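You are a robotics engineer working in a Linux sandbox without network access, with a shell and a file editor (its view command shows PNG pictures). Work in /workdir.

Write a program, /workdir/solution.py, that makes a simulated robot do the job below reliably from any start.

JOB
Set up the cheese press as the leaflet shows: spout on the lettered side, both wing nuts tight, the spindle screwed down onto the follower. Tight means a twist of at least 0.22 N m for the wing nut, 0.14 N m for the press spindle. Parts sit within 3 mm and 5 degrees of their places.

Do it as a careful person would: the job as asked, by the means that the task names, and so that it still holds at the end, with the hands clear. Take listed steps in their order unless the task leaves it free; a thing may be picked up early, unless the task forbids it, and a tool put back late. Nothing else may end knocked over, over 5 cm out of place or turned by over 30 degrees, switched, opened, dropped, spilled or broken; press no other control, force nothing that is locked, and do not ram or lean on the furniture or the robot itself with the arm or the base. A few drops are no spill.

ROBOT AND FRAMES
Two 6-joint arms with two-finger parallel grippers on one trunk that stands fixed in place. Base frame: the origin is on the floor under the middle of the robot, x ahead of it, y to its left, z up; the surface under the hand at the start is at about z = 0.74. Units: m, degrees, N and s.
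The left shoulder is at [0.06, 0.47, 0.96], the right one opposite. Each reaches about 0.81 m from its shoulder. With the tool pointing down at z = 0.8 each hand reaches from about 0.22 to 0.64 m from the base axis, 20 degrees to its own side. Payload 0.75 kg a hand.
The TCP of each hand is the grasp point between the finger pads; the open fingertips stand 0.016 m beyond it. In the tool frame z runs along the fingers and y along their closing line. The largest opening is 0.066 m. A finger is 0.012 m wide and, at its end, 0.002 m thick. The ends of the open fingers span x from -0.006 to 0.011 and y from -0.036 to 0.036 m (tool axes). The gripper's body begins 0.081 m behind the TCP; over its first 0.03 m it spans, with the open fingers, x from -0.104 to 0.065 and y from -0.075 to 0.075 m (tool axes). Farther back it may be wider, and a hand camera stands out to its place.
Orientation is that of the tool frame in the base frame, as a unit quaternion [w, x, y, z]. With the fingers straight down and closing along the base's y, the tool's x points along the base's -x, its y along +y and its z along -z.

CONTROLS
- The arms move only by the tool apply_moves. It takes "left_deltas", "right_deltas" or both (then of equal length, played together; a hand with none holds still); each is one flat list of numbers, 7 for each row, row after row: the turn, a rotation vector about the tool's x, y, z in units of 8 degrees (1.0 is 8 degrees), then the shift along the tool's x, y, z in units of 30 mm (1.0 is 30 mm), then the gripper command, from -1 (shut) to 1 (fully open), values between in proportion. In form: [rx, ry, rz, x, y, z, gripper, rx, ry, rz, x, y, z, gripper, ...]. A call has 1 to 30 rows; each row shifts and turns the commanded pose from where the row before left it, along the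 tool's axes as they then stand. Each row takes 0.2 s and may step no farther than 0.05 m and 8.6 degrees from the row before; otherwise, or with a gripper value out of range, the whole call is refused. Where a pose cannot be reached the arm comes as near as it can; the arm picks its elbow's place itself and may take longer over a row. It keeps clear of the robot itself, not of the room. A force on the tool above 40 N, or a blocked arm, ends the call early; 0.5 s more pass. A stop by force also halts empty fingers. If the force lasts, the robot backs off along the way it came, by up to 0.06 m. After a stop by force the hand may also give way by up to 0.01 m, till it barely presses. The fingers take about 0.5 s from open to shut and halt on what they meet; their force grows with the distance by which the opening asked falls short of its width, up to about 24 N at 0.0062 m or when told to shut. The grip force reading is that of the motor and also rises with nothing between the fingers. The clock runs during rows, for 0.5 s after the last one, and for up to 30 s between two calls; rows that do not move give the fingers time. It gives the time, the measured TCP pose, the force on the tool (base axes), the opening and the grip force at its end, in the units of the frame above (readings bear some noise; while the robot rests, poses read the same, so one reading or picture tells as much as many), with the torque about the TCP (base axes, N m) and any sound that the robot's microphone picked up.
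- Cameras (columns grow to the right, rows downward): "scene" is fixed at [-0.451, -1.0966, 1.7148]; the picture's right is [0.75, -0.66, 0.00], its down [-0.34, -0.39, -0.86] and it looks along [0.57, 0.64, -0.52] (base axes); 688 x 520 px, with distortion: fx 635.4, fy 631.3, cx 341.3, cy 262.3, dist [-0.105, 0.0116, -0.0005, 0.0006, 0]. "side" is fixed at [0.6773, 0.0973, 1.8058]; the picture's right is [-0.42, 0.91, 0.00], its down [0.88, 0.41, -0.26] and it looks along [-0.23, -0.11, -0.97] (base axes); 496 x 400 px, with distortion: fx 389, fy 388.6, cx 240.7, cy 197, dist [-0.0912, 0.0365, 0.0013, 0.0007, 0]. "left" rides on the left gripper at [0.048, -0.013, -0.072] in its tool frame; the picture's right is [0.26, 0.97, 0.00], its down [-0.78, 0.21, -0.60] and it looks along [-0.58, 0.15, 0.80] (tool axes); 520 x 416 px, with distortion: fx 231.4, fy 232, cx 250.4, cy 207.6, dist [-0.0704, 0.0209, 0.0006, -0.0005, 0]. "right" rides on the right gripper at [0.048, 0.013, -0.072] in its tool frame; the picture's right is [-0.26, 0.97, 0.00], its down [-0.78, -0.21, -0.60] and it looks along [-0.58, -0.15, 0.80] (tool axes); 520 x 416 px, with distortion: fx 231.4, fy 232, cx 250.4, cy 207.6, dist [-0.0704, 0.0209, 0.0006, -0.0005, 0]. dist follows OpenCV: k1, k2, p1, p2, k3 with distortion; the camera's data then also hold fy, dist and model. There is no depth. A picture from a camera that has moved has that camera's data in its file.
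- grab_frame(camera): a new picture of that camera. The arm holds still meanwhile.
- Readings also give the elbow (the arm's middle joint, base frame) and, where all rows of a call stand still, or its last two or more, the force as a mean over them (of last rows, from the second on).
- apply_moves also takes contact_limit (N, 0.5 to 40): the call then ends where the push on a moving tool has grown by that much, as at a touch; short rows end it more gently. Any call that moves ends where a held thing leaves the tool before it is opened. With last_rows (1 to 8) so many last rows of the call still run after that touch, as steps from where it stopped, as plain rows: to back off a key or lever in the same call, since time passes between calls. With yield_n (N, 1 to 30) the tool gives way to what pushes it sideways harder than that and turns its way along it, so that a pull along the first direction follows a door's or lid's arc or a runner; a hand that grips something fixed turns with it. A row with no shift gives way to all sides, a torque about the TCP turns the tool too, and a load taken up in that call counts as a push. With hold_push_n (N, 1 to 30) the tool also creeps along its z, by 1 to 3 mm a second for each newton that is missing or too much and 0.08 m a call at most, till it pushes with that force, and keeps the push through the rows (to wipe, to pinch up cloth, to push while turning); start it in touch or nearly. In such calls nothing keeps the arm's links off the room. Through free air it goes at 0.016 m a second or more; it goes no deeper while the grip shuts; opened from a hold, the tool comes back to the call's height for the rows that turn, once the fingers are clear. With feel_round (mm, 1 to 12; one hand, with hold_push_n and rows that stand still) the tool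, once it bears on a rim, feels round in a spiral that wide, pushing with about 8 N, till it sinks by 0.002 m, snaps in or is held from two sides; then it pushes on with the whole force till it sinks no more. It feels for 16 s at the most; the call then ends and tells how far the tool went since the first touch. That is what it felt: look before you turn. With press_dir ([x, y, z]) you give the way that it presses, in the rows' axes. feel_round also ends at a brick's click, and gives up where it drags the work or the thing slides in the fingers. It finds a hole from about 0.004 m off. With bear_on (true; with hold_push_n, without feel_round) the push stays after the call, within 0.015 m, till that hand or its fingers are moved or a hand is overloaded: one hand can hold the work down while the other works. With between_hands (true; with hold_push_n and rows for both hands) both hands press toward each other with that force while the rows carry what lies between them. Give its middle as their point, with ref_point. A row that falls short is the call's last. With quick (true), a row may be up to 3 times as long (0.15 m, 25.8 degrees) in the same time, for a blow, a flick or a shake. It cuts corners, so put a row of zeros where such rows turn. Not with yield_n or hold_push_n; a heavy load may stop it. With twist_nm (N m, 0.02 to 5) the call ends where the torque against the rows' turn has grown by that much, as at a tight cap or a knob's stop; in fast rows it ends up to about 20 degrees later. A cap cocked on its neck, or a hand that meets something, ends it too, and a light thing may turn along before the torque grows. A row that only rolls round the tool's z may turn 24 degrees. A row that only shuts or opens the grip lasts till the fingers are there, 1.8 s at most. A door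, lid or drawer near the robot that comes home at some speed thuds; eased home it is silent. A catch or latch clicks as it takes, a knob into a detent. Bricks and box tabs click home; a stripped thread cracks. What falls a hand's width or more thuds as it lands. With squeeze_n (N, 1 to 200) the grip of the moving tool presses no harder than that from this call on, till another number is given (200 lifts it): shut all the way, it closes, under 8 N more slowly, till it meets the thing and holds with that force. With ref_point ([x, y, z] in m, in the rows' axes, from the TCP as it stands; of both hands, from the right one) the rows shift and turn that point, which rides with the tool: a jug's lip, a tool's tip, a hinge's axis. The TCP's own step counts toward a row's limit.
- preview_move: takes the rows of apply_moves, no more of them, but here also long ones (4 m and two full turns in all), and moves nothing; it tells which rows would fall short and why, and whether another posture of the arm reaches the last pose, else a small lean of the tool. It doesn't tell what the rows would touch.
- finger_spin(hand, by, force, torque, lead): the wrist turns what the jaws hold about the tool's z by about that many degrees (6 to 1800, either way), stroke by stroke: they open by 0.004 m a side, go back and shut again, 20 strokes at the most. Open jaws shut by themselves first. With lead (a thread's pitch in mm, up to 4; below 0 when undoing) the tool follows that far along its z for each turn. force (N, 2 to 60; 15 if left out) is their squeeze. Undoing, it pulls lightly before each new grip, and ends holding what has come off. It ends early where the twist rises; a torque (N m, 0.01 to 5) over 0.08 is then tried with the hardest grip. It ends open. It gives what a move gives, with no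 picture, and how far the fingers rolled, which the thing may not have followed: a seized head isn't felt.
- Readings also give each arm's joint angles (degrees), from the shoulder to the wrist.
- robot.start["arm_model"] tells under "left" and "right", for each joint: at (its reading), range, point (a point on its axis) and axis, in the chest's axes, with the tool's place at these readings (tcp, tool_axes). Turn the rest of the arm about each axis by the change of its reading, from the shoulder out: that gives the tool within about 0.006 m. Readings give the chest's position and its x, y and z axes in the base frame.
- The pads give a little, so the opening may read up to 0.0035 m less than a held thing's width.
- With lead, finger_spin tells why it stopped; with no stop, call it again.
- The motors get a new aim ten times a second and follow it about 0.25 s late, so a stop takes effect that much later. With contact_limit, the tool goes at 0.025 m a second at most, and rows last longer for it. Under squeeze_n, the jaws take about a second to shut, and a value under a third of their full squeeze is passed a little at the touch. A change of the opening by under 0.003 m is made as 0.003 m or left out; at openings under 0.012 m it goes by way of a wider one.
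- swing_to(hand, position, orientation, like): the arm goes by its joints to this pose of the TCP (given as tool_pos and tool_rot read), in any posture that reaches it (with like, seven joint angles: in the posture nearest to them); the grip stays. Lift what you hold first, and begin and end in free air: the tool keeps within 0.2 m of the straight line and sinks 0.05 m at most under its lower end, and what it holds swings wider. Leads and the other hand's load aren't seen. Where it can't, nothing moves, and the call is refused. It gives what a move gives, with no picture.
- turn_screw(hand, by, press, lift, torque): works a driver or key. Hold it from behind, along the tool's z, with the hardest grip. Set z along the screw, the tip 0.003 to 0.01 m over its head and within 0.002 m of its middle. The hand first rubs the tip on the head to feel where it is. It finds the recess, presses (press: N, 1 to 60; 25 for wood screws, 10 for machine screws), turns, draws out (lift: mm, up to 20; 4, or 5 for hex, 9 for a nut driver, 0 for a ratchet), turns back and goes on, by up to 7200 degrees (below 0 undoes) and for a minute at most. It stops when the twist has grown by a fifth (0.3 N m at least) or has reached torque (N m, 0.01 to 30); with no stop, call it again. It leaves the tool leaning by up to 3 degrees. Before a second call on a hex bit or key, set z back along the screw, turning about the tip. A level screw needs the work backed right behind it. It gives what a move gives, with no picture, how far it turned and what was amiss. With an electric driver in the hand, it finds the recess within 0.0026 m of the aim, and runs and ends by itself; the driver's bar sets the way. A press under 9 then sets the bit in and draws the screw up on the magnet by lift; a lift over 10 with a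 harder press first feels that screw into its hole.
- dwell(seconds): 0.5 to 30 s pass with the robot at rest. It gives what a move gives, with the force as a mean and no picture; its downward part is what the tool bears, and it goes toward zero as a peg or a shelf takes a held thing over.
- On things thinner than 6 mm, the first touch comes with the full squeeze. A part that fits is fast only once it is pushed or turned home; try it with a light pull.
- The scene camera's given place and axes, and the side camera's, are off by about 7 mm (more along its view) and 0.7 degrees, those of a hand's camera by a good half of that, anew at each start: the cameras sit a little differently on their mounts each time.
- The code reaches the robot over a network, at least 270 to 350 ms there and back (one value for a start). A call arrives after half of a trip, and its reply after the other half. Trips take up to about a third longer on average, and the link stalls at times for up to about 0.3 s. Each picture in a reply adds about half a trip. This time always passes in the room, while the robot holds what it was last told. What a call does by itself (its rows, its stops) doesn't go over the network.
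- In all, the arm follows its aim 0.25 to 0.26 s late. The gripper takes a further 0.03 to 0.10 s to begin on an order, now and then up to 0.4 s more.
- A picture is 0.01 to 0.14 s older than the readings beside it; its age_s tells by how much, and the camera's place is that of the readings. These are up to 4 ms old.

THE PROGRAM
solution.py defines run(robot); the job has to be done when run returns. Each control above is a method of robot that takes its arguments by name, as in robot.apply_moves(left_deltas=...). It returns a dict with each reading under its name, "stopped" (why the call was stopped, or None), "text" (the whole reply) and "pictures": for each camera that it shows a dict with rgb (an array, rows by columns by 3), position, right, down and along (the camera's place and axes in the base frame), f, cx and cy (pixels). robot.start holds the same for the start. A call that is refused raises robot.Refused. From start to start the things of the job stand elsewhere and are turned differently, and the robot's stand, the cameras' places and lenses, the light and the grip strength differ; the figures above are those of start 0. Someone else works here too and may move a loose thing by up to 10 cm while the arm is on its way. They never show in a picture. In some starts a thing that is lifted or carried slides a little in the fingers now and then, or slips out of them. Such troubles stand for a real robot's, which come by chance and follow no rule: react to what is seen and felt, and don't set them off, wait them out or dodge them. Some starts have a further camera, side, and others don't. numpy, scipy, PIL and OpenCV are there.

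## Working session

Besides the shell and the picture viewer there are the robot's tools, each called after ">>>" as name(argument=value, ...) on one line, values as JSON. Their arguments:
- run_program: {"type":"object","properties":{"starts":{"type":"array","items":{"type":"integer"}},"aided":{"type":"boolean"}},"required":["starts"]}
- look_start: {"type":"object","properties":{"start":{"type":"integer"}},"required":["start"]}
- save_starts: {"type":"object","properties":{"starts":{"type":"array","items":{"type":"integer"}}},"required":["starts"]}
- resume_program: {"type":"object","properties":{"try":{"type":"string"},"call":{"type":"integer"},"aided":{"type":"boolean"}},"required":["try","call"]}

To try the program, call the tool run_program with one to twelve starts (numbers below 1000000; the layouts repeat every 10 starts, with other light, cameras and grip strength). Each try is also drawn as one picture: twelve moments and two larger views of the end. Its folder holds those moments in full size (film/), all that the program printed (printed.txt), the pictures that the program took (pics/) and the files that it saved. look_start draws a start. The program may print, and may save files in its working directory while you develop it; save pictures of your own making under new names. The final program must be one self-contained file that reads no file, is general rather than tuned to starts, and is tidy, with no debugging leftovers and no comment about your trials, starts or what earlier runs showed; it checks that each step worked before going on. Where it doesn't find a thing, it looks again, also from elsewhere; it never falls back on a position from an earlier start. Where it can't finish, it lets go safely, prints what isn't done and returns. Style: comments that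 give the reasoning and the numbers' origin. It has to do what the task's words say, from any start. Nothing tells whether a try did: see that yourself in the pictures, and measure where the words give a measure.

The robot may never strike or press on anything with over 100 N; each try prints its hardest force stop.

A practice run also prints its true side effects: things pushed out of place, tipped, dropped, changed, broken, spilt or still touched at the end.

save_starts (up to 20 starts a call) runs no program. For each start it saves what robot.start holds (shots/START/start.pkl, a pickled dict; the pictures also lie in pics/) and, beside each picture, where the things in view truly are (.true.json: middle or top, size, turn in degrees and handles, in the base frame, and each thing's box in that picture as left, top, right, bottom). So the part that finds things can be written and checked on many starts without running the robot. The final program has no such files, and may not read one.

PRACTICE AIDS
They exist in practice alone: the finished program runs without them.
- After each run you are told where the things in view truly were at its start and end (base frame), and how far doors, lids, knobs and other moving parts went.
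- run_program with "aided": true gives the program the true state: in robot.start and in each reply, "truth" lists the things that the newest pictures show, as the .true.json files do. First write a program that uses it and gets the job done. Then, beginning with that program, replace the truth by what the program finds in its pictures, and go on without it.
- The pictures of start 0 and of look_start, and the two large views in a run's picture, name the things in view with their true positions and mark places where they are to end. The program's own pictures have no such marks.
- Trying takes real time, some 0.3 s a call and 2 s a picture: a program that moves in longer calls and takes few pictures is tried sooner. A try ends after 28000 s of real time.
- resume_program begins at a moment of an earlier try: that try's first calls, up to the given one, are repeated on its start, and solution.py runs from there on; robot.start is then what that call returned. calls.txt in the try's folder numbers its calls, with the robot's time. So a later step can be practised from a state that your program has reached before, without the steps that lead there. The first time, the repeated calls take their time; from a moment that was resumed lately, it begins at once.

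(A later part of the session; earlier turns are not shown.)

```bash
cd /workdir; cat src/g_skills.py src/h_drag.py src/i_parts.py
```

```text
# ------------------------------------------------------------------ skills

# A tool pose in the thing's frame, the gap that holding it reads as, the gap to come and go with, and a price.
# If the tool is canted against the faces that it pinches, their normal is given too.
Grasp = namedtuple('Grasp', 'local width opening price normal', defaults=[None])
HOVER = 0.04


def by_pose(function):
    """Remembers the results for poses, which come up many times where a thing is round."""
    results = {}

    def remembered(pose, *rest):
        key = (pose.round(4) + 0.0).tobytes(), *rest
        if key not in results:
            results[key] = function(pose, *rest)
        return results[key]
    return remembered


class Worker(Finder):
    """Takes hold of things and sets them down."""

    def choose(self, hand, thing, grasps, targets, rise=HOVER):
        """The grasp and the target pose with which arm and fingers have most room at both ends, or None."""
        others = self.obstacles(hand, ignore=[thing])

        @by_pose
        def effort(tool, height):
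            return (strain(hand.side, tool) + strain(hand.side, raised(tool, height))) / 2

        @by_pose
        def crowding(tool, width, opening, height):
            room = min(self.room_at(hand, angles, others, gap) + 0.05 * h
                       for h, gap in ((0, width), (0, opening), (height / 2, opening), (height, opening))
                       if (angles := hand.aim(raised(tool, h))) is not None)
            return 2 * np.exp(-room / 0.004) if room > 0.0005 else np.inf

        def crowdings(grasp, start, end):
            first = crowding(start, grasp.width, grasp.opening, HOVER)
            return first if first == np.inf else first + crowding(end, grasp.width, grasp.opening, rise)

        options = []
        for grasp in grasps:
            start = thing.pose @ grasp.local
            if effort(start, HOVER) < np.inf:
                for target in targets:
                    end = target @ grasp.local
                    cost = grasp.price + effort(start, HOVER) + effort(end, rise) + angle_between(target[:3, 2], Z) / 25
                    options.append((cost, functools.partial(crowdings, grasp, start, end), (grasp, target)))
        return cheapest(options)

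    def reach(self, hand, thing, grasp):
        """Brings the open fingers round the thing, measuring it on the way."""
        self.travel(hand, raised(thing.pose @ grasp.local, HOVER))
        if not shows(self.look(hand, thing), thing):
            thing.lost = True
            raise Trouble(f'the {thing.name} is not where it was')
        hand.grip(grasp.opening)
        hand.settle(raised(thing.pose @ grasp.local, HOVER / 2), 0.002)
        self.look(hand, thing)
        hand.settle(thing.pose @ grasp.local, 0.0015, tries=3)

    def take(self, hand, thing, grasp):
        """Picks the thing up, and sees how it sits in the fingers."""
        self.reach(hand, thing, grasp)
        hand.grip(0)
        if not max(grasp.width - 0.004, 0.001) < hand.gap < grasp.width + 0.003:
            thing.lost = True
            raise Trouble(f'the fingers closed to {hand.gap * 1000:.1f} mm on the {thing.name}')
        # The pads centre the thing and square it up; only along their faces may it lie off.
        local = inv(grasp.local)
        local[[0, 2], 3] = (inv(hand.pose) @ thing.pose)[[0, 2], 3]
        if grasp.normal is not None:
            normal = local[:3, :3] @ grasp.normal
            local = turn(np.cross(normal, Y) * np.sign(normal[1]), np.degrees(1)) @ local
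        thing.picked_at = thing.pose
        self.attach(thing, hand, spread([1.5, 0.5, 1.5], [1.5, 3, 2]), hand.pose @ local)
        hand.held, hand.grasp = thing, grasp._replace(width=hand.gap)
        hand.move(raised(hand.pose, HOVER))
        self.look(hand, thing)

    def release(self, hand, parent=None, rise=HOVER):
        thing, hand.held = hand.held, None
        self.attach(thing, parent, spread(1.5, [1, 1, 1.5]))
        hand.grip(hand.grasp.opening)
        hand.move(raised(hand.pose, rise))
        hand.grip(FULL_GAP)


# ------------------------------------------------------- bringing the base near

# Pulled by one rod, the base trails like a cart whose axle lies this far behind that rod (measured).
TRAIL = 0.209
# How far from its shoulder an upright tool gets over the nuts with ease, and at all. The filled mold is the
# heaviest part; 12 cm beyond the third distance the shoulder cannot lift it.
UPRIGHT_REACH, UPRIGHT_LIMIT, LADEN_REACH = 0.53, 0.552, 0.55


def ground_points(things):
    """Points along the things' outlines on the table, a centimetre apart, and a few inside."""
    points = []
    for thing in things:
        skin = place(thing.pose, thing.shape.skin)[:, :2]
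        corners = skin[np.resize(hull := ConvexHull(skin).vertices, len(hull) + 1)]
        along = np.r_[0, np.cumsum(norm(np.diff(corners, axis=0), axis=1))]
        outline = np.array([np.interp(np.arange(0, along[-1], 0.01), along, axis) for axis in corners.T]).T
        points += [outline, (outline[::6] + outline.mean(0)) / 2]
    return np.vstack(points)


def base_room(rods, points, platform=True):
    """For pairs of rod places (n, 2, 2), the base's distance from the points and the robot's platform."""
    middle, along = rods.mean(1), (rods[:, 1] - rods[:, 0]) / (2 * ROD_X)
    across = along[:, ::-1] * [-1, 1]
    out = [np.maximum(abs(way @ points.T - (way * middle).sum(1)[:, None]) - half, 0)
           for way, half in zip((along, across), BASE_HALF)]
    rear = middle[:, 0] - np.maximum(BASE_HALF[0] * abs(along[:, 0]) + BASE_HALF[1] * abs(across[:, 0]),
                                     SPOUT_LENGTH * across[:, 0] + 0.014 * abs(along[:, 0]))
    return np.minimum(np.hypot(*out).min(1), rear - PLATFORM_EDGE if platform else np.inf)


def too_far_from_right(rods):
    """The right hand works on both rods."""
    return np.maximum(norm(rods - SHOULDER['right'][:2], axis=2).max(1) - UPRIGHT_REACH, 0)


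def too_far_from_both(rods):
    """The left hand works on the base's middle."""
    return 0.4 * np.maximum(norm(rods.mean(1) - SHOULDER['left'][:2], axis=1) - LADEN_REACH, 0) + too_far_from_right(rods)


def dragged(rods, pulled, steps):
    """The rods' places after each of the steps (n, 2), by which the rod with that index (n) is pulled."""
    every = np.arange(len(rods))
    hitch = rods[every, pulled]
    axle = hitch + (rods[every, 1 - pulled] - hitch) * TRAIL / (2 * ROD_X)
    for step in steps:
        hitch = hitch + step
        back = (axle - hitch) / norm(axle - hitch, axis=1, keepdims=True)
        axle, rods = hitch + TRAIL * back, rods.copy()
        rods[every, pulled], rods[every, 1 - pulled] = hitch, hitch + 2 * ROD_X * back
        yield rods


def can_pull(rods, pulled, laden):
    """For each shoulder, whether a leaning tool gets at the rod; it cannot lean over the mold."""
    hitch = rods[np.arange(len(rods)), pulled]
    arms = hitch - np.array([shoulder[None, :2] for shoulder in SHOULDER.values()])
    reach = norm(arms, axis=2)
    behind = (arms * (hitch - rods.mean(1))).sum(2) / (reach * ROD_X)
    return (reach > 0.25) & (reach < 0.69) & ((behind < 0.6) | (not laden))


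def plan_drags(start, points, too_far, laden, possible):
    """A beam search for a few straight pulls: a list of (rod index, the places that both rods pass).

    The costly test whether a hand can make the pull is put to the first one only."""
    def misfit(rods):
        return too_far(rods) + 0.5 * np.maximum(0.03 - base_room(rods, points), 0) + (base_room(rods, points) < 0.008)

    moves = np.array([(k, length * np.cos(a), length * np.sin(a)) for k in (0, 1)
                      for a in np.arange(24) * np.pi / 12 for length in (0.02, 0.04, 0.07, 0.1, 0.14, 0.19, 0.25)])
    grid = np.mgrid[0.27:0.52:0.012, -0.22:0.15:0.02, 0:2 * np.pi:np.pi / 12].reshape(3, -1).T
    goals = grid[:, None, :2] + np.c_[np.cos(grid[:, 2]), np.sin(grid[:, 2])][:, None] * [[-ROD_X], [ROD_X]]
    misfits = misfit(goals)
    goals = cKDTree(goals[misfits < misfits.min() + 0.004].reshape(-1, 4))
    beam, plans, found = start[None], [[]], [(misfit(start[None])[0], [])]
    for count in range(1, 7):
        # Each further pull has to gain 6 mm.
        if min(score for score, _ in found) < misfits.min() + 0.006 * count:
            break
        parent, move = np.repeat(np.arange(len(beam)), len(moves)), np.tile(moves, (len(beam), 1))
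        pulled = move[:, 0].astype(int)
        # Pushing would jack-knife.
        keep = ((beam[parent, pulled] - beam[parent, 1 - pulled]) * move[:, 1:]).sum(1) > -0.7 * ROD_X * norm(move[:, 1:], axis=1)
        parent, move, pulled = parent[keep], move[keep], pulled[keep]
        ways = np.array(list(dragged(beam[parent], pulled, [move[:, 1:] / 10] * 10)))
        needed = np.clip(base_room(beam, points)[parent] - 0.0005, 0.002, 0.018)
        free = np.flatnonzero(np.all([base_room(rods, points) > needed for rods in ways[1::2]], 0)
                              & (can_pull(beam[parent], pulled, laden) & can_pull(ways[-1], pulled, laden)).any(0))
        order = free[np.argsort(goals.query(ways[-1, free].reshape(-1, 4))[0])]
        order = order[np.sort(np.unique((ways[-1, order] / 0.025).round(), axis=0, return_index=True)[1])][:120]
        if not len(order):
            break
        beam, plans = ways[-1, order], [plans[parent[k]] + [(pulled[k], ways[:, k])] for k in order]
        found += zip(misfit(beam) + 0.006 * count, plans)
    tested = set()
    for _, plan in sorted(found, key=lambda scored: scored[0]):
        if not plan or plan[0][1].tobytes() not in tested and possible(*plan[0]):
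            return plan
        tested.add(plan[0][1].tobytes())


# ------------------------------------------------------------ grasps of the parts

AZIMUTHS = range(0, 360, 15)
YAWS = [turn(Z, azimuth) for azimuth in AZIMUTHS]


def wall_grasps(radius, rim, depth, bearings, opening):
    """Pinches of a round wall. The tool leans along the wall, so that both pads lie flat on it."""
    return [Grasp(turn(Z, bearing) @ shift(radius, 0, rim - depth) @ pointing(side, lean, roll) @ shift(-PAD_X, 0, 0),
                  0.002, opening, (lean / 45) ** 2 + roll / 600)
            for bearing in bearings for side in (-90, 90) for lean in range(0, 50, 8) for roll in (0, 180)]


def round_grasps(heights, leans, width, opening, easy=90):
    return [Grasp(shift(0, 0, height) @ pointing(azimuth, lean, roll) @ shift(-PAD_X, 0, 0), width, opening,
                  (lean / easy) ** 2 + roll / 600)
            for height in heights for azimuth in AZIMUTHS for lean in leans for roll in (0, 180)]


# The tray's spout leaves it at a bearing of -90 degrees.
TRAY_GRASPS = wall_grasps(0.0604, 0.0198, -0.001, range(-60, 241, 15), 0.02)
MOLD_GRASPS = wall_grasps(0.0464, 0.085, 0.004, AZIMUTHS, 0.02)
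FOLLOWER_GRASPS = round_grasps([0.036], range(0, 64, 8), 0.035, 0.052)
# A tube may sit tighter on its rod than the pads hold it, so it is taken so deep that the palm can push on its top.
PALM = 0.081
TUBE_GRASPS = round_grasps([TUBE_LENGTH - PALM + 0.006], range(0, 15, 2), 0.0185, 0.04, 8)
CROSSBAR_GRASPS = [Grasp(shift(0, 0, 0.02) @ pointing(azimuth, lean) @ turn(X, cant) @ shift(-PAD_X, 0, 0), 0.033, 0.052,
                         (lean / 40) ** 2 + abs(cant) / 8, Y)
                   for azimuth in (0, 180) for lean in range(-32, 33, 8) for cant in (0, -6, 6, -12, 12)]
# Only the fingers' last 4 to 6 mm hold the flat washer.
WASHER_GRASPS = [grasp._replace(local=grasp.local @ shift(0, 0, depth - TIP), price=grasp.price - 200 * depth)
                 for grasp in round_grasps([WASHER_HEIGHT / 2], range(0, 30, 5), 0.025, 0.04, 20)
                 for depth in (0.004, 0.0025, 0.001)]
# To turn a part, the wrist's axis has to be its own. The nut is held by its hub: that slips at 0.3 N m, which
# softens the sudden stop on its seat, and some 20 degrees later the fingers bear against the wings.
NUT_TURNS = [Grasp(shift(0, 0, 0.003 + TIP) @ pointing(azimuth, 0), 0.016, 0.058, 0) for azimuth in (0, 180)]
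SPINDLE_TURNS = [Grasp(shift(0, 0, 0.057 + TIP) @ pointing(azimuth, 0), 0.0405, 0.058, 0) for azimuth in range(0, 360, 45)]

# Ways to pinch a part that lies on its side: a point, the closing line, the width, by how much the fingertips may
# pass that point and by how much they must, and whether the part can then be turned upright and put in its place.
Pinch = namedtuple('Pinch', 'point line width most least direct')
PINCHES = {'nut': [Pinch(0.018 * Z, X, 0.044, 0.012, 0.004, True), Pinch(0.007 * Z, Z, 0.0145, 0.012, 0.003, False)],
           'spindle': [*[Pinch(0.064 * Z, yaw[:3, 0], 0.04, 0.012, 0.003, True) for yaw in YAWS[:12:3]],
                       Pinch(0.0637 * Z, Z, 0.02, -0.007, -0.012, False)],
           'tube': [Pinch(TUBE_LENGTH / 2 * Z, yaw[:3, 0], 0.0185, 0.012, 0.004, True) for yaw in YAWS[:12]]}


def low_grasps(thing, direct=False):
    """Grasps from above that lean about the closing line, and a little across it, as deep as the support allows."""
    floor, grasps = place(thing.pose, thing.shape.skin)[:, 2].min(), []
    for pinch in PINCHES[thing.name]:
        line, opening = thing.pose[:3, :3] @ pinch.line, pinch.width + 0.016
        if abs(line[2]) < 0.4 and (pinch.direct or not direct):
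            for side, lean, cant in itertools.product((-90, 90), range(-50, 51, 5), (0, -10, 10)):
                tool = shift(place(thing.pose, pinch.point)) @ pointing(heading(line) + side, lean) @ turn(X, cant)
                tool = tool @ shift(-PAD_X, 0, pinch.most - TIP)
                back = max(0, floor + 0.0012 - place(tool, fingers_shape(opening).skin)[:, 2].min()) / -tool[2, 2]
                askew = norm(np.cross(line, tool[:3, 1]))
                if pinch.most - back - askew * pinch.width / 2 > pinch.least:
                    grasps.append(Grasp(inv(thing.pose) @ tool @ shift(0, 0, -back), pinch.width, opening,
                                        0.5 * (not pinch.direct) + (lean / 50) ** 2 + 3 * askew, pinch.line))
    return grasps
```

```bash
cd /workdir; cat src/j_job.py src/l_run.py
```

```text
# ------------------------------------------------------- moving things on the table

# The part of the table that the base is to be brought to.
WORKPLACE = grid(np.arange(0.2, 0.49, 0.02), np.arange(-0.33, 0.2, 0.02))


class Mover(Worker):
    """Gets things to where the arms can work with them."""

    def free_spots(self, hands, thing, poses):
        """The thing, turned as in these poses, at the places on the table near one hand or both that have most room."""
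        others = [other for other in self.things if other is not thing]
        near = cKDTree(np.vstack([ground_points(others), *[WORKPLACE] * (thing.name == 'crossbar' and len(hands) == 1)]))
        places = grid(np.arange(0.26, 0.55, 0.02), np.arange(-0.64, 0.65, 0.02))
        for hand in hands:
            reach = norm(places - SHOULDER[hand.side][:2], axis=1)
            places = places[(reach > 0.32) & (reach < (0.48 if len(hands) == 1 else 0.57))]
        spots = []
        for pose in poses:
            skin = place(pose, thing.shape.skin)
            pose = shift(*-place(pose, thing.shape.middle)[:2], TABLE - skin[:, 2].min()) @ pose
            outlines = places[:, None] + place(pose, thing.shape.skin[::len(skin) // 30])[:, :2]
            rooms = np.min([near.query(outlines)[0], outlines[..., 0] - PLATFORM_EDGE, 0.7 - abs(outlines[..., 1])], (0, 2))
            rooms = np.minimum(rooms, 0.1) - 0.03 * norm(places - thing.pose[:2, 3], axis=1)
            spots += [(rooms[k], shift(*places[k], 0) @ pose) for k in np.argsort(-rooms)[:9:4]]
        most = max(room for room, _ in spots)
        return [pose for room, pose in spots if room > most - 0.025]

    def put_down(self, hand, target):
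        """Lowers the held thing till it or a fingertip meets the table, and lets go."""
        thing = hand.held
        self.travel(hand, raised(target, HOVER) @ inv(thing.local))
        self.look(hand, thing)
        tool = target @ inv(thing.local)
        lowest = place(tool, fingers_shape(round(hand.grasp.opening, 3)).skin)[:, 2].min()
        hand.move(raised(tool, max(0, TABLE - lowest) - 0.002), 0.005, touching=True)
        hand.relax()
        say('down', err(target, thing.pose), hand.force, true(self, thing))
        self.release(hand)
        self.find(hand, thing)
        say('found', round(angle_between(thing.pose[:3, 2], Z)), thing.pose[:3, 3], true(self, thing))

    def carry(self, hand, thing, grasps, targets):
        """Moves the thing to one of these places on the table. Returns False if no grasp serves."""
        choice = self.choose(hand, thing, grasps, targets)
        if choice:
            self.withdraw(self.other(hand))
            self.take(hand, thing, choice[0])
            self.put_down(hand, choice[1])
        return bool(choice)

    def put_aside(self, crossbar):
        """Lays the crossbar down beside the right arm, which will need it; if need be, the left one passes it over."""
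        for hands in ([self.right], [self.left, self.right], [self.right]):
            spots = self.free_spots(hands, crossbar, YAWS[::2])
            if self.carry(hands[0], crossbar, CROSSBAR_GRASPS, spots) and len(hands) == 1:
                return
        raise Trouble('no grasp for the crossbar')

    def turn_outwards(self, thing):
        """Lays a thing that is too far or turned the wrong way down near the right arm, its foot pointing away."""
        spots = [spot for spot in self.free_spots([self.right], thing, [yaw @ thing.pose for yaw in YAWS])
                 if angle_between(-spot[:3, 2] * [1, 1, 0], (spot[:3, 3] - SHOULDER['right']) * [1, 1, 0]) < 50]
        if not self.carry(self.right, thing, low_grasps(thing), spots):
            raise Trouble(f'no grasp for the {thing.name}')

    def stand_up(self, tube):
        """A tube has to stand on the table, on either end, before it can be taken from above."""
        for _ in range(4):
            if angle_between(tube.pose[:3, 2], Z) < 20:
                return
            spots = self.free_spots([self.right], tube, [yaw @ turn(X, tilt) for tilt in (0, 180) for yaw in YAWS[::2]])
            if not self.carry(self.right, tube, low_grasps(tube), spots):
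                self.turn_outwards(tube)
        raise Trouble('the tube does not stand up')

    def rods(self):
        return place(self.base.pose, np.outer(SIGNS, ROD_X * X))[:, :2]

    def base_at(self, rods):
        return shift(*rods.mean(0), self.base.local[2, 3]) @ turn(Z, heading(rods[1] - rods[0]))

    def pull(self, index, way, ignore=()):
        """The hand and its poses for pulling that rod along the way, or None.

        The rod creeps out of the pads as it turns between them, unless the pull is along their closing line."""
        base, start = self.base, self.base.local
        poses = [start] + [self.base_at(rods) for rods in way]
        hitch = np.array([SIGNS[index] * ROD_X, 0, 0.095])
        course = heading(way[-1, index] - way[0, index])
        turned = wrapped(heading(poses[-1][:2, 0]) - heading(start[:2, 0]))

        def crowding(hand, tools):
            room = np.inf
            for k in (0, 10, 5):
                base.local, angles = poses[k], hand.aim(tools[k])
                others = self.obstacles(hand, ignore, other_hand=False)
                room = min(room, 0 if angles is None else self.room_at(hand, angles, others, 0.05))
                if room < 0.003:
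                    break
            base.local = start
            return 2 * np.exp(-room / 0.01) if room > 0.003 else np.inf

        options = []
        for hand, azimuth, lean, swing in itertools.product(self.hands, AZIMUTHS, (35, 45, 55), range(-60, 61, 20)):
            azimuths = azimuth + np.linspace(0, swing, len(poses))
            if max(strain(hand.side, shift(place(poses[k], hitch)) @ pointing(azimuths[k], lean)) for k in (0, -1)) < np.inf:
                tools = [shift(place(pose, hitch)) @ pointing(a, lean) @ shift(0, 0, 0.004) for pose, a in zip(poses, azimuths)]
                creep = np.mean(np.cos(np.radians(azimuths - course)) ** 2) + abs(swing - turned) / 120
                options.append((max(strain(hand.side, tool) for tool in tools[::2]) + 0.6 * creep,
                                functools.partial(crowding, hand, tools), (hand, tools)))
        return cheapest(options)

    def drag(self, index, way):
        """Pulls the base by one rod, and follows it in the pictures till it is there or the rod is about to be lost."""
        base, (hand, tools) = self.base, self.pull(index, way)
        self.withdraw(self.other(hand))
        grasp = Grasp(inv(base.pose) @ tools[0], 2 * ROD_RADIUS, 0.05, 0)
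        self.reach(hand, base, grasp)
        hand.grip(0)
        stride = int(np.clip(0.04 / norm(twist_between(*tools[:2])[:3]), 1, 5))
        for tool in tools[stride:-1:stride] + tools[-1:] * 2:
            before = hand.pose
            stopped = hand.move(tool, touching=True)
            step = (hand.pose - before)[None, :2, 3]
            base.local = self.base_at(list(dragged(self.rods()[None], np.array([index]), [step / 5] * 5))[-1][0])
            self.belief.fade(base, 1, spread([80, 80, 0], [0, 0, 60]) * (norm(step) + 0.01) * (3 if stopped else 1))
            guess = base.pose
            self.look(hand, base)
            creep = norm(self.rods()[index] - (hand.pose @ shift(0, 0, -0.004))[:2, 3])
            say('drag', err(tool, hand.pose), 'corr', err(guess, base.pose), 'creep', round(creep * 1000, 1), hand.gap, hand.force)
            if stopped or not 0.003 < hand.gap < 0.011 or creep > 0.008:
                break
        hand.relax()
        hand.grip(FULL_GAP)
        self.belief.fade(base, 1, spread([2, 2, 0], [0, 0, 1]))
        hand.move(raised(hand.pose, HOVER) @ shift(0, 0, -0.03))
        self.look(hand, base)

    def bring_near(self, too_far):
        crossbar = self.named('crossbar')[0]
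        if norm((crossbar.pose[:3, 3] - SHOULDER['right'])[:2]) > 0.5:
            self.put_aside(crossbar)
        for _ in range(12):
            loose = [thing for thing in self.things if not thing.parent and thing not in (self.base, crossbar)]
            laden = any(thing.parent is self.base for thing in self.things)
            plan = plan_drags(self.rods(), ground_points(loose), too_far, laden, functools.partial(self.pull, ignore=[crossbar]))
            say('plan', [(int(k), way[-1].mean(0).round(3)) for k, way in plan])
            if not plan:
                return
            swept = np.vstack([way for _, way in plan])
            if base_room(swept, ground_points([crossbar]), False).min() < 0.02 or not self.pull(*plan[0]):
                self.put_aside(crossbar)
            self.drag(*plan[0])


# --------------------------------------------------------------------- the job

class Job(Assembler):
    def let_go(self, hand):
        """Empties the hand: it lays down what it holds, or opens and rises from what it touches."""
        thing = hand.held
        if thing and not thing.lost:
            hand.relax()
            hand.move(raised(hand.pose, 0.02))
            spots = self.free_spots([hand], thing, [yaw @ thing.picked_at for yaw in YAWS[::2]])
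            self.put_down(hand, min(spots, key=lambda spot: sum(strain(hand.side, raised(spot, height) @ inv(thing.local))
                                                                for height in (0, HOVER))))
        elif thing:
            hand.held = None
            self.attach(thing, None, NUDGED, raised(thing.pose, TABLE - thing.pose[2, 3]))
        if hand.gap < 0.06:
            hand.relax()
            hand.grip(hand.gap + 0.016)
            with contextlib.suppress(Trouble):
                hand.move(raised(hand.pose, 0.03))
            hand.grip(FULL_GAP)

    def insist(self, step, *arguments):
        """Tries a step up to five times, each time with empty hands and after finding what has got lost."""
        for left in reversed(range(5)):
            try:
                for hand in self.hands:
                    self.let_go(hand)
                for thing in self.things:
                    if thing.lost:
                        self.find(self.nearest_hands(thing)[0], thing)
                return step(*arguments)
            except Trouble as trouble:
                say('TROUBLE', trouble)
                if not left:
                    raise

    def bring_nearer(self):
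        """A laden base is only dragged if it has to be, since the tray creeps on it."""
        if too_far_from_right(self.rods()[None])[0] > UPRIGHT_LIMIT - UPRIGHT_REACH:
            self.bring_near(too_far_from_right)

    def steps(self):
        """The leaflet's steps: what is done, how, the kind of part that is needed, and further arguments."""
        yield 'find the parts', self.survey, None
        yield 'read the lettering', self.read_lettering, None
        yield 'bring the base within reach', self.bring_near, None, too_far_from_both
        yield 'set the tray in', self.set_in, 'tray', TRAY_GRASPS, YAWS[:1], BASE_TOP, 0.048
        yield 'set the mold in', self.set_in, 'mold', MOLD_GRASPS, YAWS, MOLD_FOOT, 0.0555
        yield 'set the follower in', self.set_in, 'follower', FOLLOWER_GRASPS, YAWS, CURD_TOP, 0.1235
        yield 'bring the rods within reach', self.bring_nearer, None
        for rod in (0, 1):
            yield f'put tube {rod + 1} on', self.slip_on, 'tube', TUBE_GRASPS, rod, BASE_TOP, TUBE_LENGTH
        yield 'put the crossbar on', self.slip_on, 'crossbar', CROSSBAR_GRASPS, None, TUBE_TOP, BAR_HEIGHT
        for rod in (0, 1):
            yield f'put washer {rod + 1} on', self.slip_on, 'washer', WASHER_GRASPS, rod, BAR_TOP, WASHER_HEIGHT
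        for rod in (0, 1):
            yield f'screw wing nut {rod + 1} tight', self.screw_on, 'nut', rod, NUT
        yield 'screw the spindle down', self.screw_on, 'spindle', None, SPINDLE

    def do(self, step, kind, *arguments):
        """Of two like parts, the nearer one comes first."""
        spare = [thing for thing in self.named(kind) if not thing.parent]
        spare.sort(key=lambda thing: norm(thing.pose[:3, 3] - SHOULDER['right']))
        self.insist(step, *spare[:1], *arguments)

    def clear_away(self):
        for action, hand in itertools.product((self.let_go, self.withdraw), self.hands):
            with contextlib.suppress(Trouble):
                action(hand)


def run(robot):
    job = Job(robot)
    steps = list(job.steps())
    try:
        while steps:
            job.do(*steps[0][1:])
            steps.pop(0)
        print('The cheese press is set up.')
    except Trouble as trouble:
        print(f'Stopped, since {trouble}. Not done: ' + '; '.join(step[0] for step in steps) + '.')
    finally:
        job.clear_away()
```

```bash
cd /workdir; cat src/k_press.py; cat dev/e11.py; cat dev/build.sh
```

```text
# ---------------------------------------------------------------- assembling

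# Heights over the table at which the parts sit. The tray's floor is 3.5 mm thick, and the follower lies on the curd.
MOLD_FOOT, CURD_TOP = 0.0385, 0.097
TUBE_TOP = BASE_TOP + TUBE_LENGTH
BAR_TOP = TUBE_TOP + BAR_HEIGHT
WASHER_TOP = BAR_TOP + WASHER_HEIGHT
# A hole finds its rod from 1.3 mm off. Where a part looks centred and does not go on, these aims are tried next.
STRAIGHT = np.zeros(6)
SEARCH = [STRAIGHT] + [np.r_[place(turn(Z, angle), radius * X), 0, 0, 0]
                       for radius, step in ((0.0013, 72), (0.0024, 45)) for angle in range(0, 360, step)]
FINGERTIPS = shift(PAD_X, 0, TIP)
# How far from its middle a part has something that has to be turned rightly: the bar's holes, the tray's spout.
SPANS = {'crossbar': ROD_X, 'tray': 0.03}
# The heights at which a threaded part enters, is let go and is seated; how far over its grip the fingers clear it;
# its grips; and the torque to be read. That is the task's, and 0.13 N m or more for the wrist's friction and doubt.
Screw = namedtuple('Screw', 'mouth end seat hover turns torque')
NUT = Screw(ROD_TOP, 0.195, WASHER_TOP, 0.032, NUT_TURNS, 0.38)
SPINDLE = Screw(BAR_TOP, 0.155, CURD_TOP + 0.045, 0.036, SPINDLE_TURNS, 0.27)
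# The wrist's roll at the end of a stroke; it leaves 90 degrees for tightening.
STROKE_END = 70


class Landing:
    """Brings a held thing down over its seat again and again, and learns by how much the arm has to aim off."""

    def __init__(self, job, hand, seat, mouth, depth, distance=0.15):
        """The seat is a function that gives the pose at a height. The hand will go so deep below the mouth, and the
        other camera watches from that distance."""
        self.job, self.hand, self.thing, self.seat = job, hand, hand.held, seat
        self.span, self.allowance = SPANS.get(self.thing.name, 0), np.zeros(6)
        job.travel(hand, self.tool(mouth + 0.022))
        job.look(hand, self.thing)
        job.watch(hand, seat(mouth)[:3, 3], distance, [self.tool(mouth + h) for h in np.linspace(0.04, -depth, 4)])
        job.look(job.other(hand), self.thing)
        hand.move(self.tool(mouth + 0.012))
        job.observe(hand, self.thing)
        self.ways = np.sign(hand.sinking())

    def tool(self, height, twist=STRAIGHT):
        return nudged(self.seat(height), twist) @ inv(self.thing.local)

    def centre(self, height, within, aim=STRAIGHT, press=0.0, tries=8):
        """Dabs down to that height, pressing so much deeper, till the thing is so near the aim."""
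        for _ in range(tries):
            self.hand.dab(self.tool(height - press, aim + self.allowance), self.ways, 0.008 + press)
            self.job.observe(self.hand, self.thing)
            miss = twist_between(nudged(self.seat(height), aim), self.thing.pose) * [1, 1, not press, 0, 0, self.span > 0]
            say('peck', err(self.seat(height), self.thing.pose))
            self.allowance -= 0.75 * miss
            if norm(miss[:2]) + self.span * abs(miss[5]) < within and miss[2] > -0.0015:
                break

    def enter(self, mouth, end, force):
        """Centres the thing just over the mouth, and presses it on towards the end."""
        for aim in SEARCH:
            self.centre(mouth + 0.002, 0.0009, aim)
            self.hand.press(self.tool(end, aim), force)
            self.job.observe(self.hand, self.thing)
            say('pressed', err(self.seat(mouth), self.thing.pose))
            if self.job.height(self.thing) < mouth - 0.005:
                return
            self.hand.relax()
        raise Trouble(f'the {self.thing.name} does not go into its place')


class Assembler(Mover):
    """Puts the parts on the base."""

    def seat(self, rod, height):
        """The pose at this height over the table on one rod (0 or 1), or midway between both (None).

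        It goes by the rods' tips, which the pictures show together with the part."""
        tips = np.array([tip.pose[:3, 3] for tip in self.tips])
        pose = self.base.pose @ turn(Z, heading((tips[1] - tips[0]) @ self.base.pose[:3, :3]))
        pose[:3, 3] = tips.mean(0) if rod is None else tips[rod]
        return pose @ shift(0, 0, height - ROD_TOP)

    def height(self, thing):
        return (inv(self.seat(None, 0)) @ thing.pose)[2, 3]

    def observe(self, hand, thing):
        self.look(self.other(hand), thing)
        self.look(hand, thing)
        say('  at', thing.name, round(1000 * self.height(thing), 1), hand.force, hand.gap, true(self, thing))

    def fetch(self, hand, thing, grasps, seat, yaws, rise):
        """Picks the thing up so that it can be lowered by so much to the seat; returns by which yaw it is to be turned."""
        self.withdraw(self.other(hand))
        choice = self.choose(hand, thing, grasps, [seat @ yaw for yaw in yaws], rise)
        if choice is None:
            raise Trouble(f'no grasp for the {thing.name}')
        self.take(hand, thing, choice[0])
        return inv(seat) @ choice[1]

    def set_in(self, thing, grasps, yaws, height, mouth):
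        """The left hand lowers a part with a loose fit into the middle of the base.

        At first it has to be within two thirds of what the task allows; that leaves a third for the measurement."""
        hand = self.left
        for share in (0.67, 0.8, 1):
            yaw = self.fetch(hand, thing, grasps, self.base.pose @ shift(0, 0, height), yaws, mouth - height + 0.025)
            landing = Landing(self, hand, lambda level: self.base.pose @ shift(0, 0, level) @ yaw, mouth, 0.03, 0.2)
            landing.centre(mouth + 0.002, 0.0012, tries=5)
            landing.centre(height, 0.0008, press=0.002, tries=6)
            hand.relax()
            self.release(hand, self.base)
            self.observe(hand, thing)
            miss = twist_between(shift(0, 0, height), thing.local)
            askew = max(angle_between(thing.pose[:3, 2], Z), abs(np.degrees(miss[5])) * (len(yaws) == 1))
            say('seated', thing.name, err(shift(0, 0, height), thing.local), true(self, thing))
            # Little of the follower shows in the mold, but once it is in there, the wall holds it within 1.3 mm.
            if max(norm(miss[:2]) / 0.003, miss[2] / 0.004, askew / 5) < (2 if thing.name == 'follower' else share):
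                return
        raise Trouble(f'the {thing.name} sits {1000 * norm(miss[:3]):.1f} mm and {askew:.0f} degrees off')

    def insert(self, thing, grasps, rod, mouth, end, force):
        """The right hand brings a thing over the mouth of its seat, takes it down towards the end and lets go."""
        hand, rise = self.right, mouth - end + 0.026
        yaw = self.fetch(hand, thing, grasps, self.seat(rod, end), YAWS[::12 if thing.name == 'crossbar' else 1], rise)
        Landing(self, hand, lambda level: self.seat(rod, level) @ yaw, mouth, mouth - end).enter(mouth, end, force)
        hand.relax()
        self.release(hand, self.base, mouth - self.height(thing) + 0.026)

    def push_home(self, thing, rod, height, top):
        """Pushes with the fingertips on the thing's top, beside its hole, till it sits at that height."""
        hand, start = self.right, self.height(thing)

        def tool(way, level):
            return raised(way, level + top) @ inv(FINGERTIPS)

        way = min([self.seat(rod, 0) @ pointing(azimuth, lean) for azimuth in AZIMUTHS for lean in (0, 5, 10, 15)],
                  key=lambda way: angle_between(way[:3, 2], -Z) / 15 + norm(twist_between(way, hand.pose)[3:])
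                  + sum(strain(hand.side, tool(way, level)) for level in (start + 0.012, height)))
        self.travel(hand, tool(way, start + 0.012))
        hand.grip(0.012 if thing.name == 'tube' else 0.017)
        self.look(hand, thing)
        hand.settle(tool(way, start + 0.006), 0.0015)
        hand.dab(tool(way, start), np.sign(hand.sinking()), 0.006)
        left = hand.press(tool(way, height), 30, 0.005)
        hand.relax()
        self.attach(thing, self.base, spread([1, 1, 2], 1), raised(thing.pose, height + max(left, 0) - start))
        hand.move(raised(hand.pose, max(0.02, ROD_TOP + 0.01 - top - self.height(thing))))
        hand.grip(FULL_GAP)
        self.observe(hand, thing)

    def slip_on(self, thing, grasps, rod, height, top):
        """Puts a tube, the crossbar or a washer on its rod or rods, where it is to sit at that height.

        The palm has to stop short of the rod's tip, and what fits loosely may still jam; the fingertips do the rest."""
        tight = thing.name == 'tube'
        if thing.parent is not self.base:
            if tight:
                self.stand_up(thing)
            self.insert(thing, grasps, rod, ROD_TOP, *((ROD_TOP + 0.015 - top, 28) if tight else (height + 0.002, 6)))
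            self.belief.fade(thing, 1, spread([0, 0, 4], 0))
            self.observe(self.right, thing)
        if self.height(thing) > height + 0.0012:
            self.push_home(thing, rod, height, top)
        miss = twist_between(self.seat(rod, height), thing.pose)
        say('seated', thing.name, err(self.seat(rod, height), thing.pose), true(self, thing))
        if norm(miss[:2]) > 0.004 or miss[2] > 0.0025:
            raise Trouble(f'the {thing.name} sits {1000 * norm(miss[:3]):.1f} mm off')

    def locate(self, thing, rod, screw):
        """Sees from above how high a nut or the spindle sits on its axis, and how it is turned."""
        view = self.look(self.right)

        def quality(pose):
            self.attach(thing, self.base, spread([0.4, 0.4, 2.5], [1, 1, 8]), pose)
            return view.fit(thing.shape, pose, self.belief.relative(thing, view.camera)[1], self.blockers(thing, view)).quality

        poses = [self.seat(rod, height) @ yaw for height in np.arange(screw.seat, screw.end + 0.004, 0.005)
                 for yaw in YAWS[:len(YAWS) // len(screw.turns)]]
        quality(max(poses, key=quality))
        self.measure(view, thing)
        say('located', view.fits.get(thing), err(self.seat(rod, screw.seat), thing.pose), true(self, thing))
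        if not shows(view, thing):
            thing.lost = True
            self.attach(thing, None, NUDGED, raised(thing.pose, TABLE - thing.pose[2, 3]))
            raise Trouble(f'the {thing.name} is not on its thread')

    def tighten(self, torque):
        """Rolls on in steps of about 0.07 N m till the wrist holds that torque. False if its range ends first."""
        hand = self.right
        while hand.command[5] < JOINT_HIGH[5] - 8:
            hand.send(hand.rolled(hand.command[5], hand.command[5] + 4, 4))
            say('step', hand.angles[5].round(1), hand.force, hand.torque, hand.gap)
            if hand.torque[2] > torque:
                return True
        return False

    def screw_on(self, thing, rod, screw):
        """Turns a nut or the spindle upright, lets it down onto its thread and screws it tight, half a turn at a time.

        The pads are long enough to hold it at one height all the way down."""
        hand, grasp = self.right, screw.turns[0]
        if thing.parent is not self.base:
            self.withdraw(self.left)
            self.find(hand, thing)
            if not self.choose(hand, thing, low_grasps(thing, True), [self.seat(rod, screw.end) @ yaw for yaw in YAWS], 0.05):
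                self.turn_outwards(thing)
            self.insert(thing, low_grasps(thing, True), rod, screw.mouth, screw.end, 4)

        def tool(height):
            seat = self.seat(rod, screw.seat + height)
            tools = [seat @ turn(Z, heading((inv(seat) @ thing.pose)[:3, 0])) @ each.local for each in screw.turns]
            return min(tools, key=lambda tool: 360 if hand.aim(tool) is None else abs(hand.aim(tool)[5] - STROKE_END + 90))

        self.withdraw(self.left)
        self.travel(hand, tool(screw.hover))
        self.locate(thing, rod, screw)
        hand.move(tool(screw.hover))
        hand.move(tool(0.012))
        self.look(hand)
        hand.settle(tool(0), 0.0012)
        start = hand.command[5]
        for _ in range(30):
            stopped = hand.stroke(start, STROKE_END, grasp.opening)
            say('stroke', hand.angles[5].round(1), hand.force, hand.torque, hand.gap, err(self.seat(rod, 0), hand.pose)[:18], true(self, thing))
            if abs(hand.gap - grasp.width) > 0.004:
                raise Trouble(f'the fingers closed to {hand.gap * 1000:.1f} mm on the {thing.name}')
            if (stopped or hand.torque[2] > 0.12) and self.tighten(screw.torque):
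                break
            start = hand.command[5] - 180
        else:
            raise Trouble(f'the {thing.name} turns without getting tight')
        hand.relax()
        hand.grip(grasp.opening)
        hand.move(raised(hand.pose, screw.hover - 0.005))
        hand.grip(FULL_GAP)
        self.locate(thing, rod, screw)
        if self.height(thing) > screw.seat + 0.004:
            raise Trouble(f'the {thing.name} is stuck {1000 * (self.height(thing) - screw.seat):.0f} mm too high')


NAMES='found survey nearleft tray mold filled near tube1 tubes bar washer1 washers nut1 nuts spindle'.split()
def run(robot):
    robot=Logged(robot)
    J=resumed(robot,FROM) if FROM else Dev(robot)
    try:
        for n,s in list(zip(NAMES,J.steps()))[NAMES.index(FROM)+1 if FROM else 0:]:
            J.do(*s[1:]);say('t',robot.t);save_state(J,n)
        say('ALL DONE')
    except Exception: say(traceback.format_exc())
    try: J.clear_away()
    except Exception: say(traceback.format_exc())
    dev_end()
FROM=os.environ.get('FROM','')
#!/bin/sh
# usage: build.sh [experiment file]  -> dev solution.py
cd /workdir; cat src/*.py dev/draw.py dev/tail.py "$@" > solution.py; python3 -m py_compile solution.py
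python3 dev/lint.py
```

```bash
cd /workdir; cat dev/tail.py; cat dev/off.py; ls dev; ls runs | tail -30
```

```text
# ===== dev hooks =====
import pickle,time,traceback,os,base64,zlib
np.set_printoptions(precision=4, suppress=True, linewidth=200)
LOG=[];NGRAB=[0];TXT=open('dev.txt','w');T0=time.time()
def say(*a):
    print(f'[{len(LOG)}]',*a,file=TXT,flush=True)
class Logged:
    def __init__(s,robot): s.r=robot; s.start=robot.start; s.Refused=robot.Refused; s.truth={}; s.t=0
    def __getattr__(s,name):
        f=getattr(s.r,name)
        def call(**k):
            r=f(**k); LOG.append((name,k,{a:b for a,b in r.items() if a!='pictures'})); NGRAB[0]+=name=='grab_frame'; s.t=r.get('t',s.t); s.last=r
            if r.get('stopped'): say('STOPPED',name,r['stopped'])
            return r
        return call
def dev_end():
    pickle.dump(LOG,open('log.pkl','wb'));pickle.dump(SNAPS,open('snaps.pkl','wb')); say('end',round(time.time()-T0),'s real', round(time.process_time()),'cpu')
import io
def save_state(job,name):
    ids={id(v):('shape',k) for k,v in SHAPES.items()};ids[id(GRIPPER)]=('g','GRIPPER')
    class Pk(pickle.Pickler):
        def persistent_id(s,o):
            if o is job.robot: return ('robot',0)
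            if isinstance(o,type) and globals().get(o.__name__) is o: return ('g',o.__name__)
            if isinstance(o,View): return ('none',0)
            return ids.get(id(o))
    with open(name+'.state','wb') as f: Pk(f).dump(job)
    say('CHECKPOINT',name,'call',len(LOG))
def load_state(robot,path):
    class Un(pickle.Unpickler):
        def persistent_load(s,p): return robot if p[0]=='robot' else SHAPES[p[1]] if p[0]=='shape' else None if p[0]=='none' else globals()[p[1]]
    J=Un(open(path,'rb')).load()
    if not getattr(J,'tips',None): J.tips=[J.belief.put(Thing('tip',SHAPES['tip'],J.base,shift(s*ROD_X,0,ROD_TOP)),spread([.7,.7,.3],.05)) for s in SIGNS]
    return J
NPIC=[0];SNAPS=[]
def snap(job,view): return dict(grab=NGRAB[0],call=len(LOG),side=view.hand.side,camera=view.camera.pose.copy(),hand=view.hand.pose.copy(),gap=view.hand.gap,angles=view.angles.copy(),things=[(t.name,t.pose.copy(),t.parent and t.parent.name) for t in job.things+job.tips],fits={job.things.index(t):q for t,q in getattr(view,'fits',{}).items() if t in job.things})
def shot(job,view,tag=''):
    NPIC[0]+=1;im=overlay(view,[(t.shape,t.pose) for t in job.things],[(t.shape,t.pose) for t in job.tips]);os.makedirs('o',exist_ok=True)
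    cv2.putText(im,f'{NPIC[0]} c{len(LOG)} {view.hand.side} {tag}',(4,20),0,.7,(0,255,255),2);cv2.imwrite(f'o/{NPIC[0]:03d}.jpg',im)
    SNAPS.append(snap(job,view))
    say('look',NPIC[0],view.hand.side,tag,' '.join(f'{t.name[:3]}{q*100:.0f}' for t,q in getattr(view,'fits',{}).items()))
def err(a,b):
    t=twist_between(a,b);return f'{(t[:3]*1000).round(1)} {np.degrees(t[3:]).round(1)}'
class Dev(Job):
    def look(s,hand,*a,view=None):
        v=Job.look(s,hand,*a,view=view)
        if view is None: shot(s,v)
        return v
    def take(s,hand,thing,grasp):
        say('TAKE',thing.name,hand.side,'lean',round(angle_between((thing.pose@grasp.local)[:3,2],-Z)),hand.aim(thing.pose@grasp.local))
        Job.take(s,hand,thing,grasp);say('took',hand.gap,err(inv(grasp.local),thing.local))
def true(J,thing):
    c=[t for t in J.robot.last.get('truth') or [] if KIND[t['name']]==thing.name]
    if not c: return '-'
    t=min(c,key=lambda t:norm(np.array(t['centre'])-place(thing.pose,thing.shape.middle)));return f"TRUE {t['centre'][:2]} z{(t['foot_top_z'][0]-TABLE)*1000:.0f}-{(t['foot_top_z'][1]-TABLE)*1000:.0f} yaw{t['yaw']:.0f} tilt{t['tilt']}"
def resumed(robot,name):
    import glob
    if not robot.start: return load_state(robot,os.environ.get('STATE') or sorted(glob.glob(f'/workdir/runs/*_start20/{name}.state'))[-1])
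    best=None
    for f in sorted(glob.glob(f'/workdir/runs/*/{name}.state'))[::-1]:
        try: J=load_state(robot,f)
        except Exception: continue
        d=max(abs(h.angles-h.read_angles(robot.start)).max() for h in J.hands)
        if best is None or d<best[0]-.02: best=(d,f,J)
    say('state',best[:2]);return best[2]
# loads the dev build offline with a kinematic stand-in robot; pictures are blank, so only logic is tested
import sys,os,numpy as np
os.makedirs('/tmp/off',exist_ok=True);os.chdir('/tmp/off')
exec(compile(open('/workdir/solution.py').read(),'solution.py','exec'))
class Fake:
    Refused=KeyError
    def __init__(s): s.start={};s.J=None
    def reply(s):
        r=dict(stopped=None,text='',t=0)
        for h,M in s.pose.items():
            r[h+'_tool_pos']=M[:3,3].tolist();r[h+'_tool_rot']=np.roll(Rotation.from_matrix(M[:3,:3]).as_quat(),1).tolist();q=joint_angles(h,M)
            r[h+'_joint angles']=np.insert(q*JOINT_SIGN[h],2,0).tolist();r[h+'_finger_gap']=s.gap[h];r[h+'_wrist_force']=[0,0,0];r[h+'_ft_torque']=[0,0,.5*(getattr(s,'n',0)>2)]
        return r
    def apply_moves(s,**k):
        for hand in s.J.hands:
            h=hand.side
            if h+'_deltas' in k:
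                for row in np.reshape(k[h+'_deltas'],(-1,7)):
                    assert norm(row[3:6])*.03<.05 and (norm(row[:3])*8<8.6 or norm(row[:2])<1e-6 and abs(row[2])<=3.0001),row
                    s.cmd[h]=s.cmd[h]@nudged(np.eye(4),np.r_[row[3:6]*.03,np.radians(row[:3]*8)]);s.gap[h]=max(.033*(row[6]+1),s.width)
                if 'feel_round' in k: s.cmd[h]=raised(s.cmd[h],-.008)
                q=joint_angles(h,s.cmd[h]);s.pose[h]=chain(h,q+hand.friction(q)[0])[2]
        return s.reply()
_fr=Hand.friction
Hand.friction=lambda s,a:(_fr(s,a)[0],np.zeros(6)+1e-4)
F=Fake();F.width=0;_load=load_state
def load_state(robot,path):
    J=F.J=_load(robot,path);F.pose={h.side:chain(h.side,h.angles)[2] for h in J.hands};F.cmd={h.side:chain(h.side,h.command)[2] for h in J.hands};F.gap={h.side:h.gap for h in J.hands};return J
class V: pass
def look(s,hand,*a,view=None):
    v=V();v.fits={t:1 for t in s.things};v.hand=hand;v.eye=hand.camera.pose[:3,3];return v
Dev.look=look;_take=Dev.take
def take(s,hand,thing,grasp,*a,**k): F.width=grasp.width;_take(s,hand,thing,grasp,*a,**k)
Dev.take=take
_drag=Dev.drag
def drag(s,*a): F.width=.006;_drag(s,*a)
Dev.drag=drag
def find(s,hand,thing):
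    thing.lost=False
    if thing.name=='nut' and angle_between(thing.pose[:3,2],Z)<40: thing.local=shift(*thing.pose[:2,3],TABLE)@turn(Z,heading(thing.pose[:3,0]))
Dev.find=find
def locate(s,thing,rod,screw):
    F.width=screw.turns[0].width;F.n=0;s.attach(thing,s.base,NUDGED,s.seat(rod,screw.seat)@turn(Z,30))
Dev.locate=locate
_stroke=Hand.stroke
def stroke(s,*a):
    F.n+=1;r=_stroke(s,*a);return 'twist' if F.n>2 else r
Hand.stroke=stroke
run(F);print(open('dev.txt').read()[-int(sys.argv[1]) if len(sys.argv)>1 else -2500:])
b1.py
build.sh
cal.pkl
calls.py
d1.py
d2.py
d3.py
d4.py
devlib.py
draw.py
e1.py
e10.py
e11.py
e2.py
e3.py
e4.py
e5.py
e6.py
e7.py
e8.py
e9.py
ev.py
f1.py
f2.py
f3.py
f4.py
f5.py
g1.py
k1.py
k2.py
k3.py
l1.py
lag.py
lint.py
m1.py
m2.py
m3.py
m4.py
m5.py
m6.py
mont.py
mt.py
mt2.py
n1.py
n2.py
oc.py
off.py
om.py
pr.py
rel.py
replay010.py
s1.py
s2.py
seg.sh
src_021
st.py
survey.pkl
t1.py
t2.py
t3.py
t4.py
t5.py
t6.py
t7.py
t8.py
tail.py
tr.py
tt.py
x1.py
x2.py
x3.py
x4.py
x_lib.py
x_vis.py
zoom.py
013_start27
013_start28
013_start29
014_start20
015_start20
016_start20
017_start20
018_start20
019_start20
020_start27
021_start30
021_start31
021_start32
021_start33
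021_start34
021_start35
021_start36
021_start37
021_start38
021_start39
022_start40
022_start41
022_start42
022_start43
022_start44
022_start45
022_start46
022_start47
022_start48
022_start49
```

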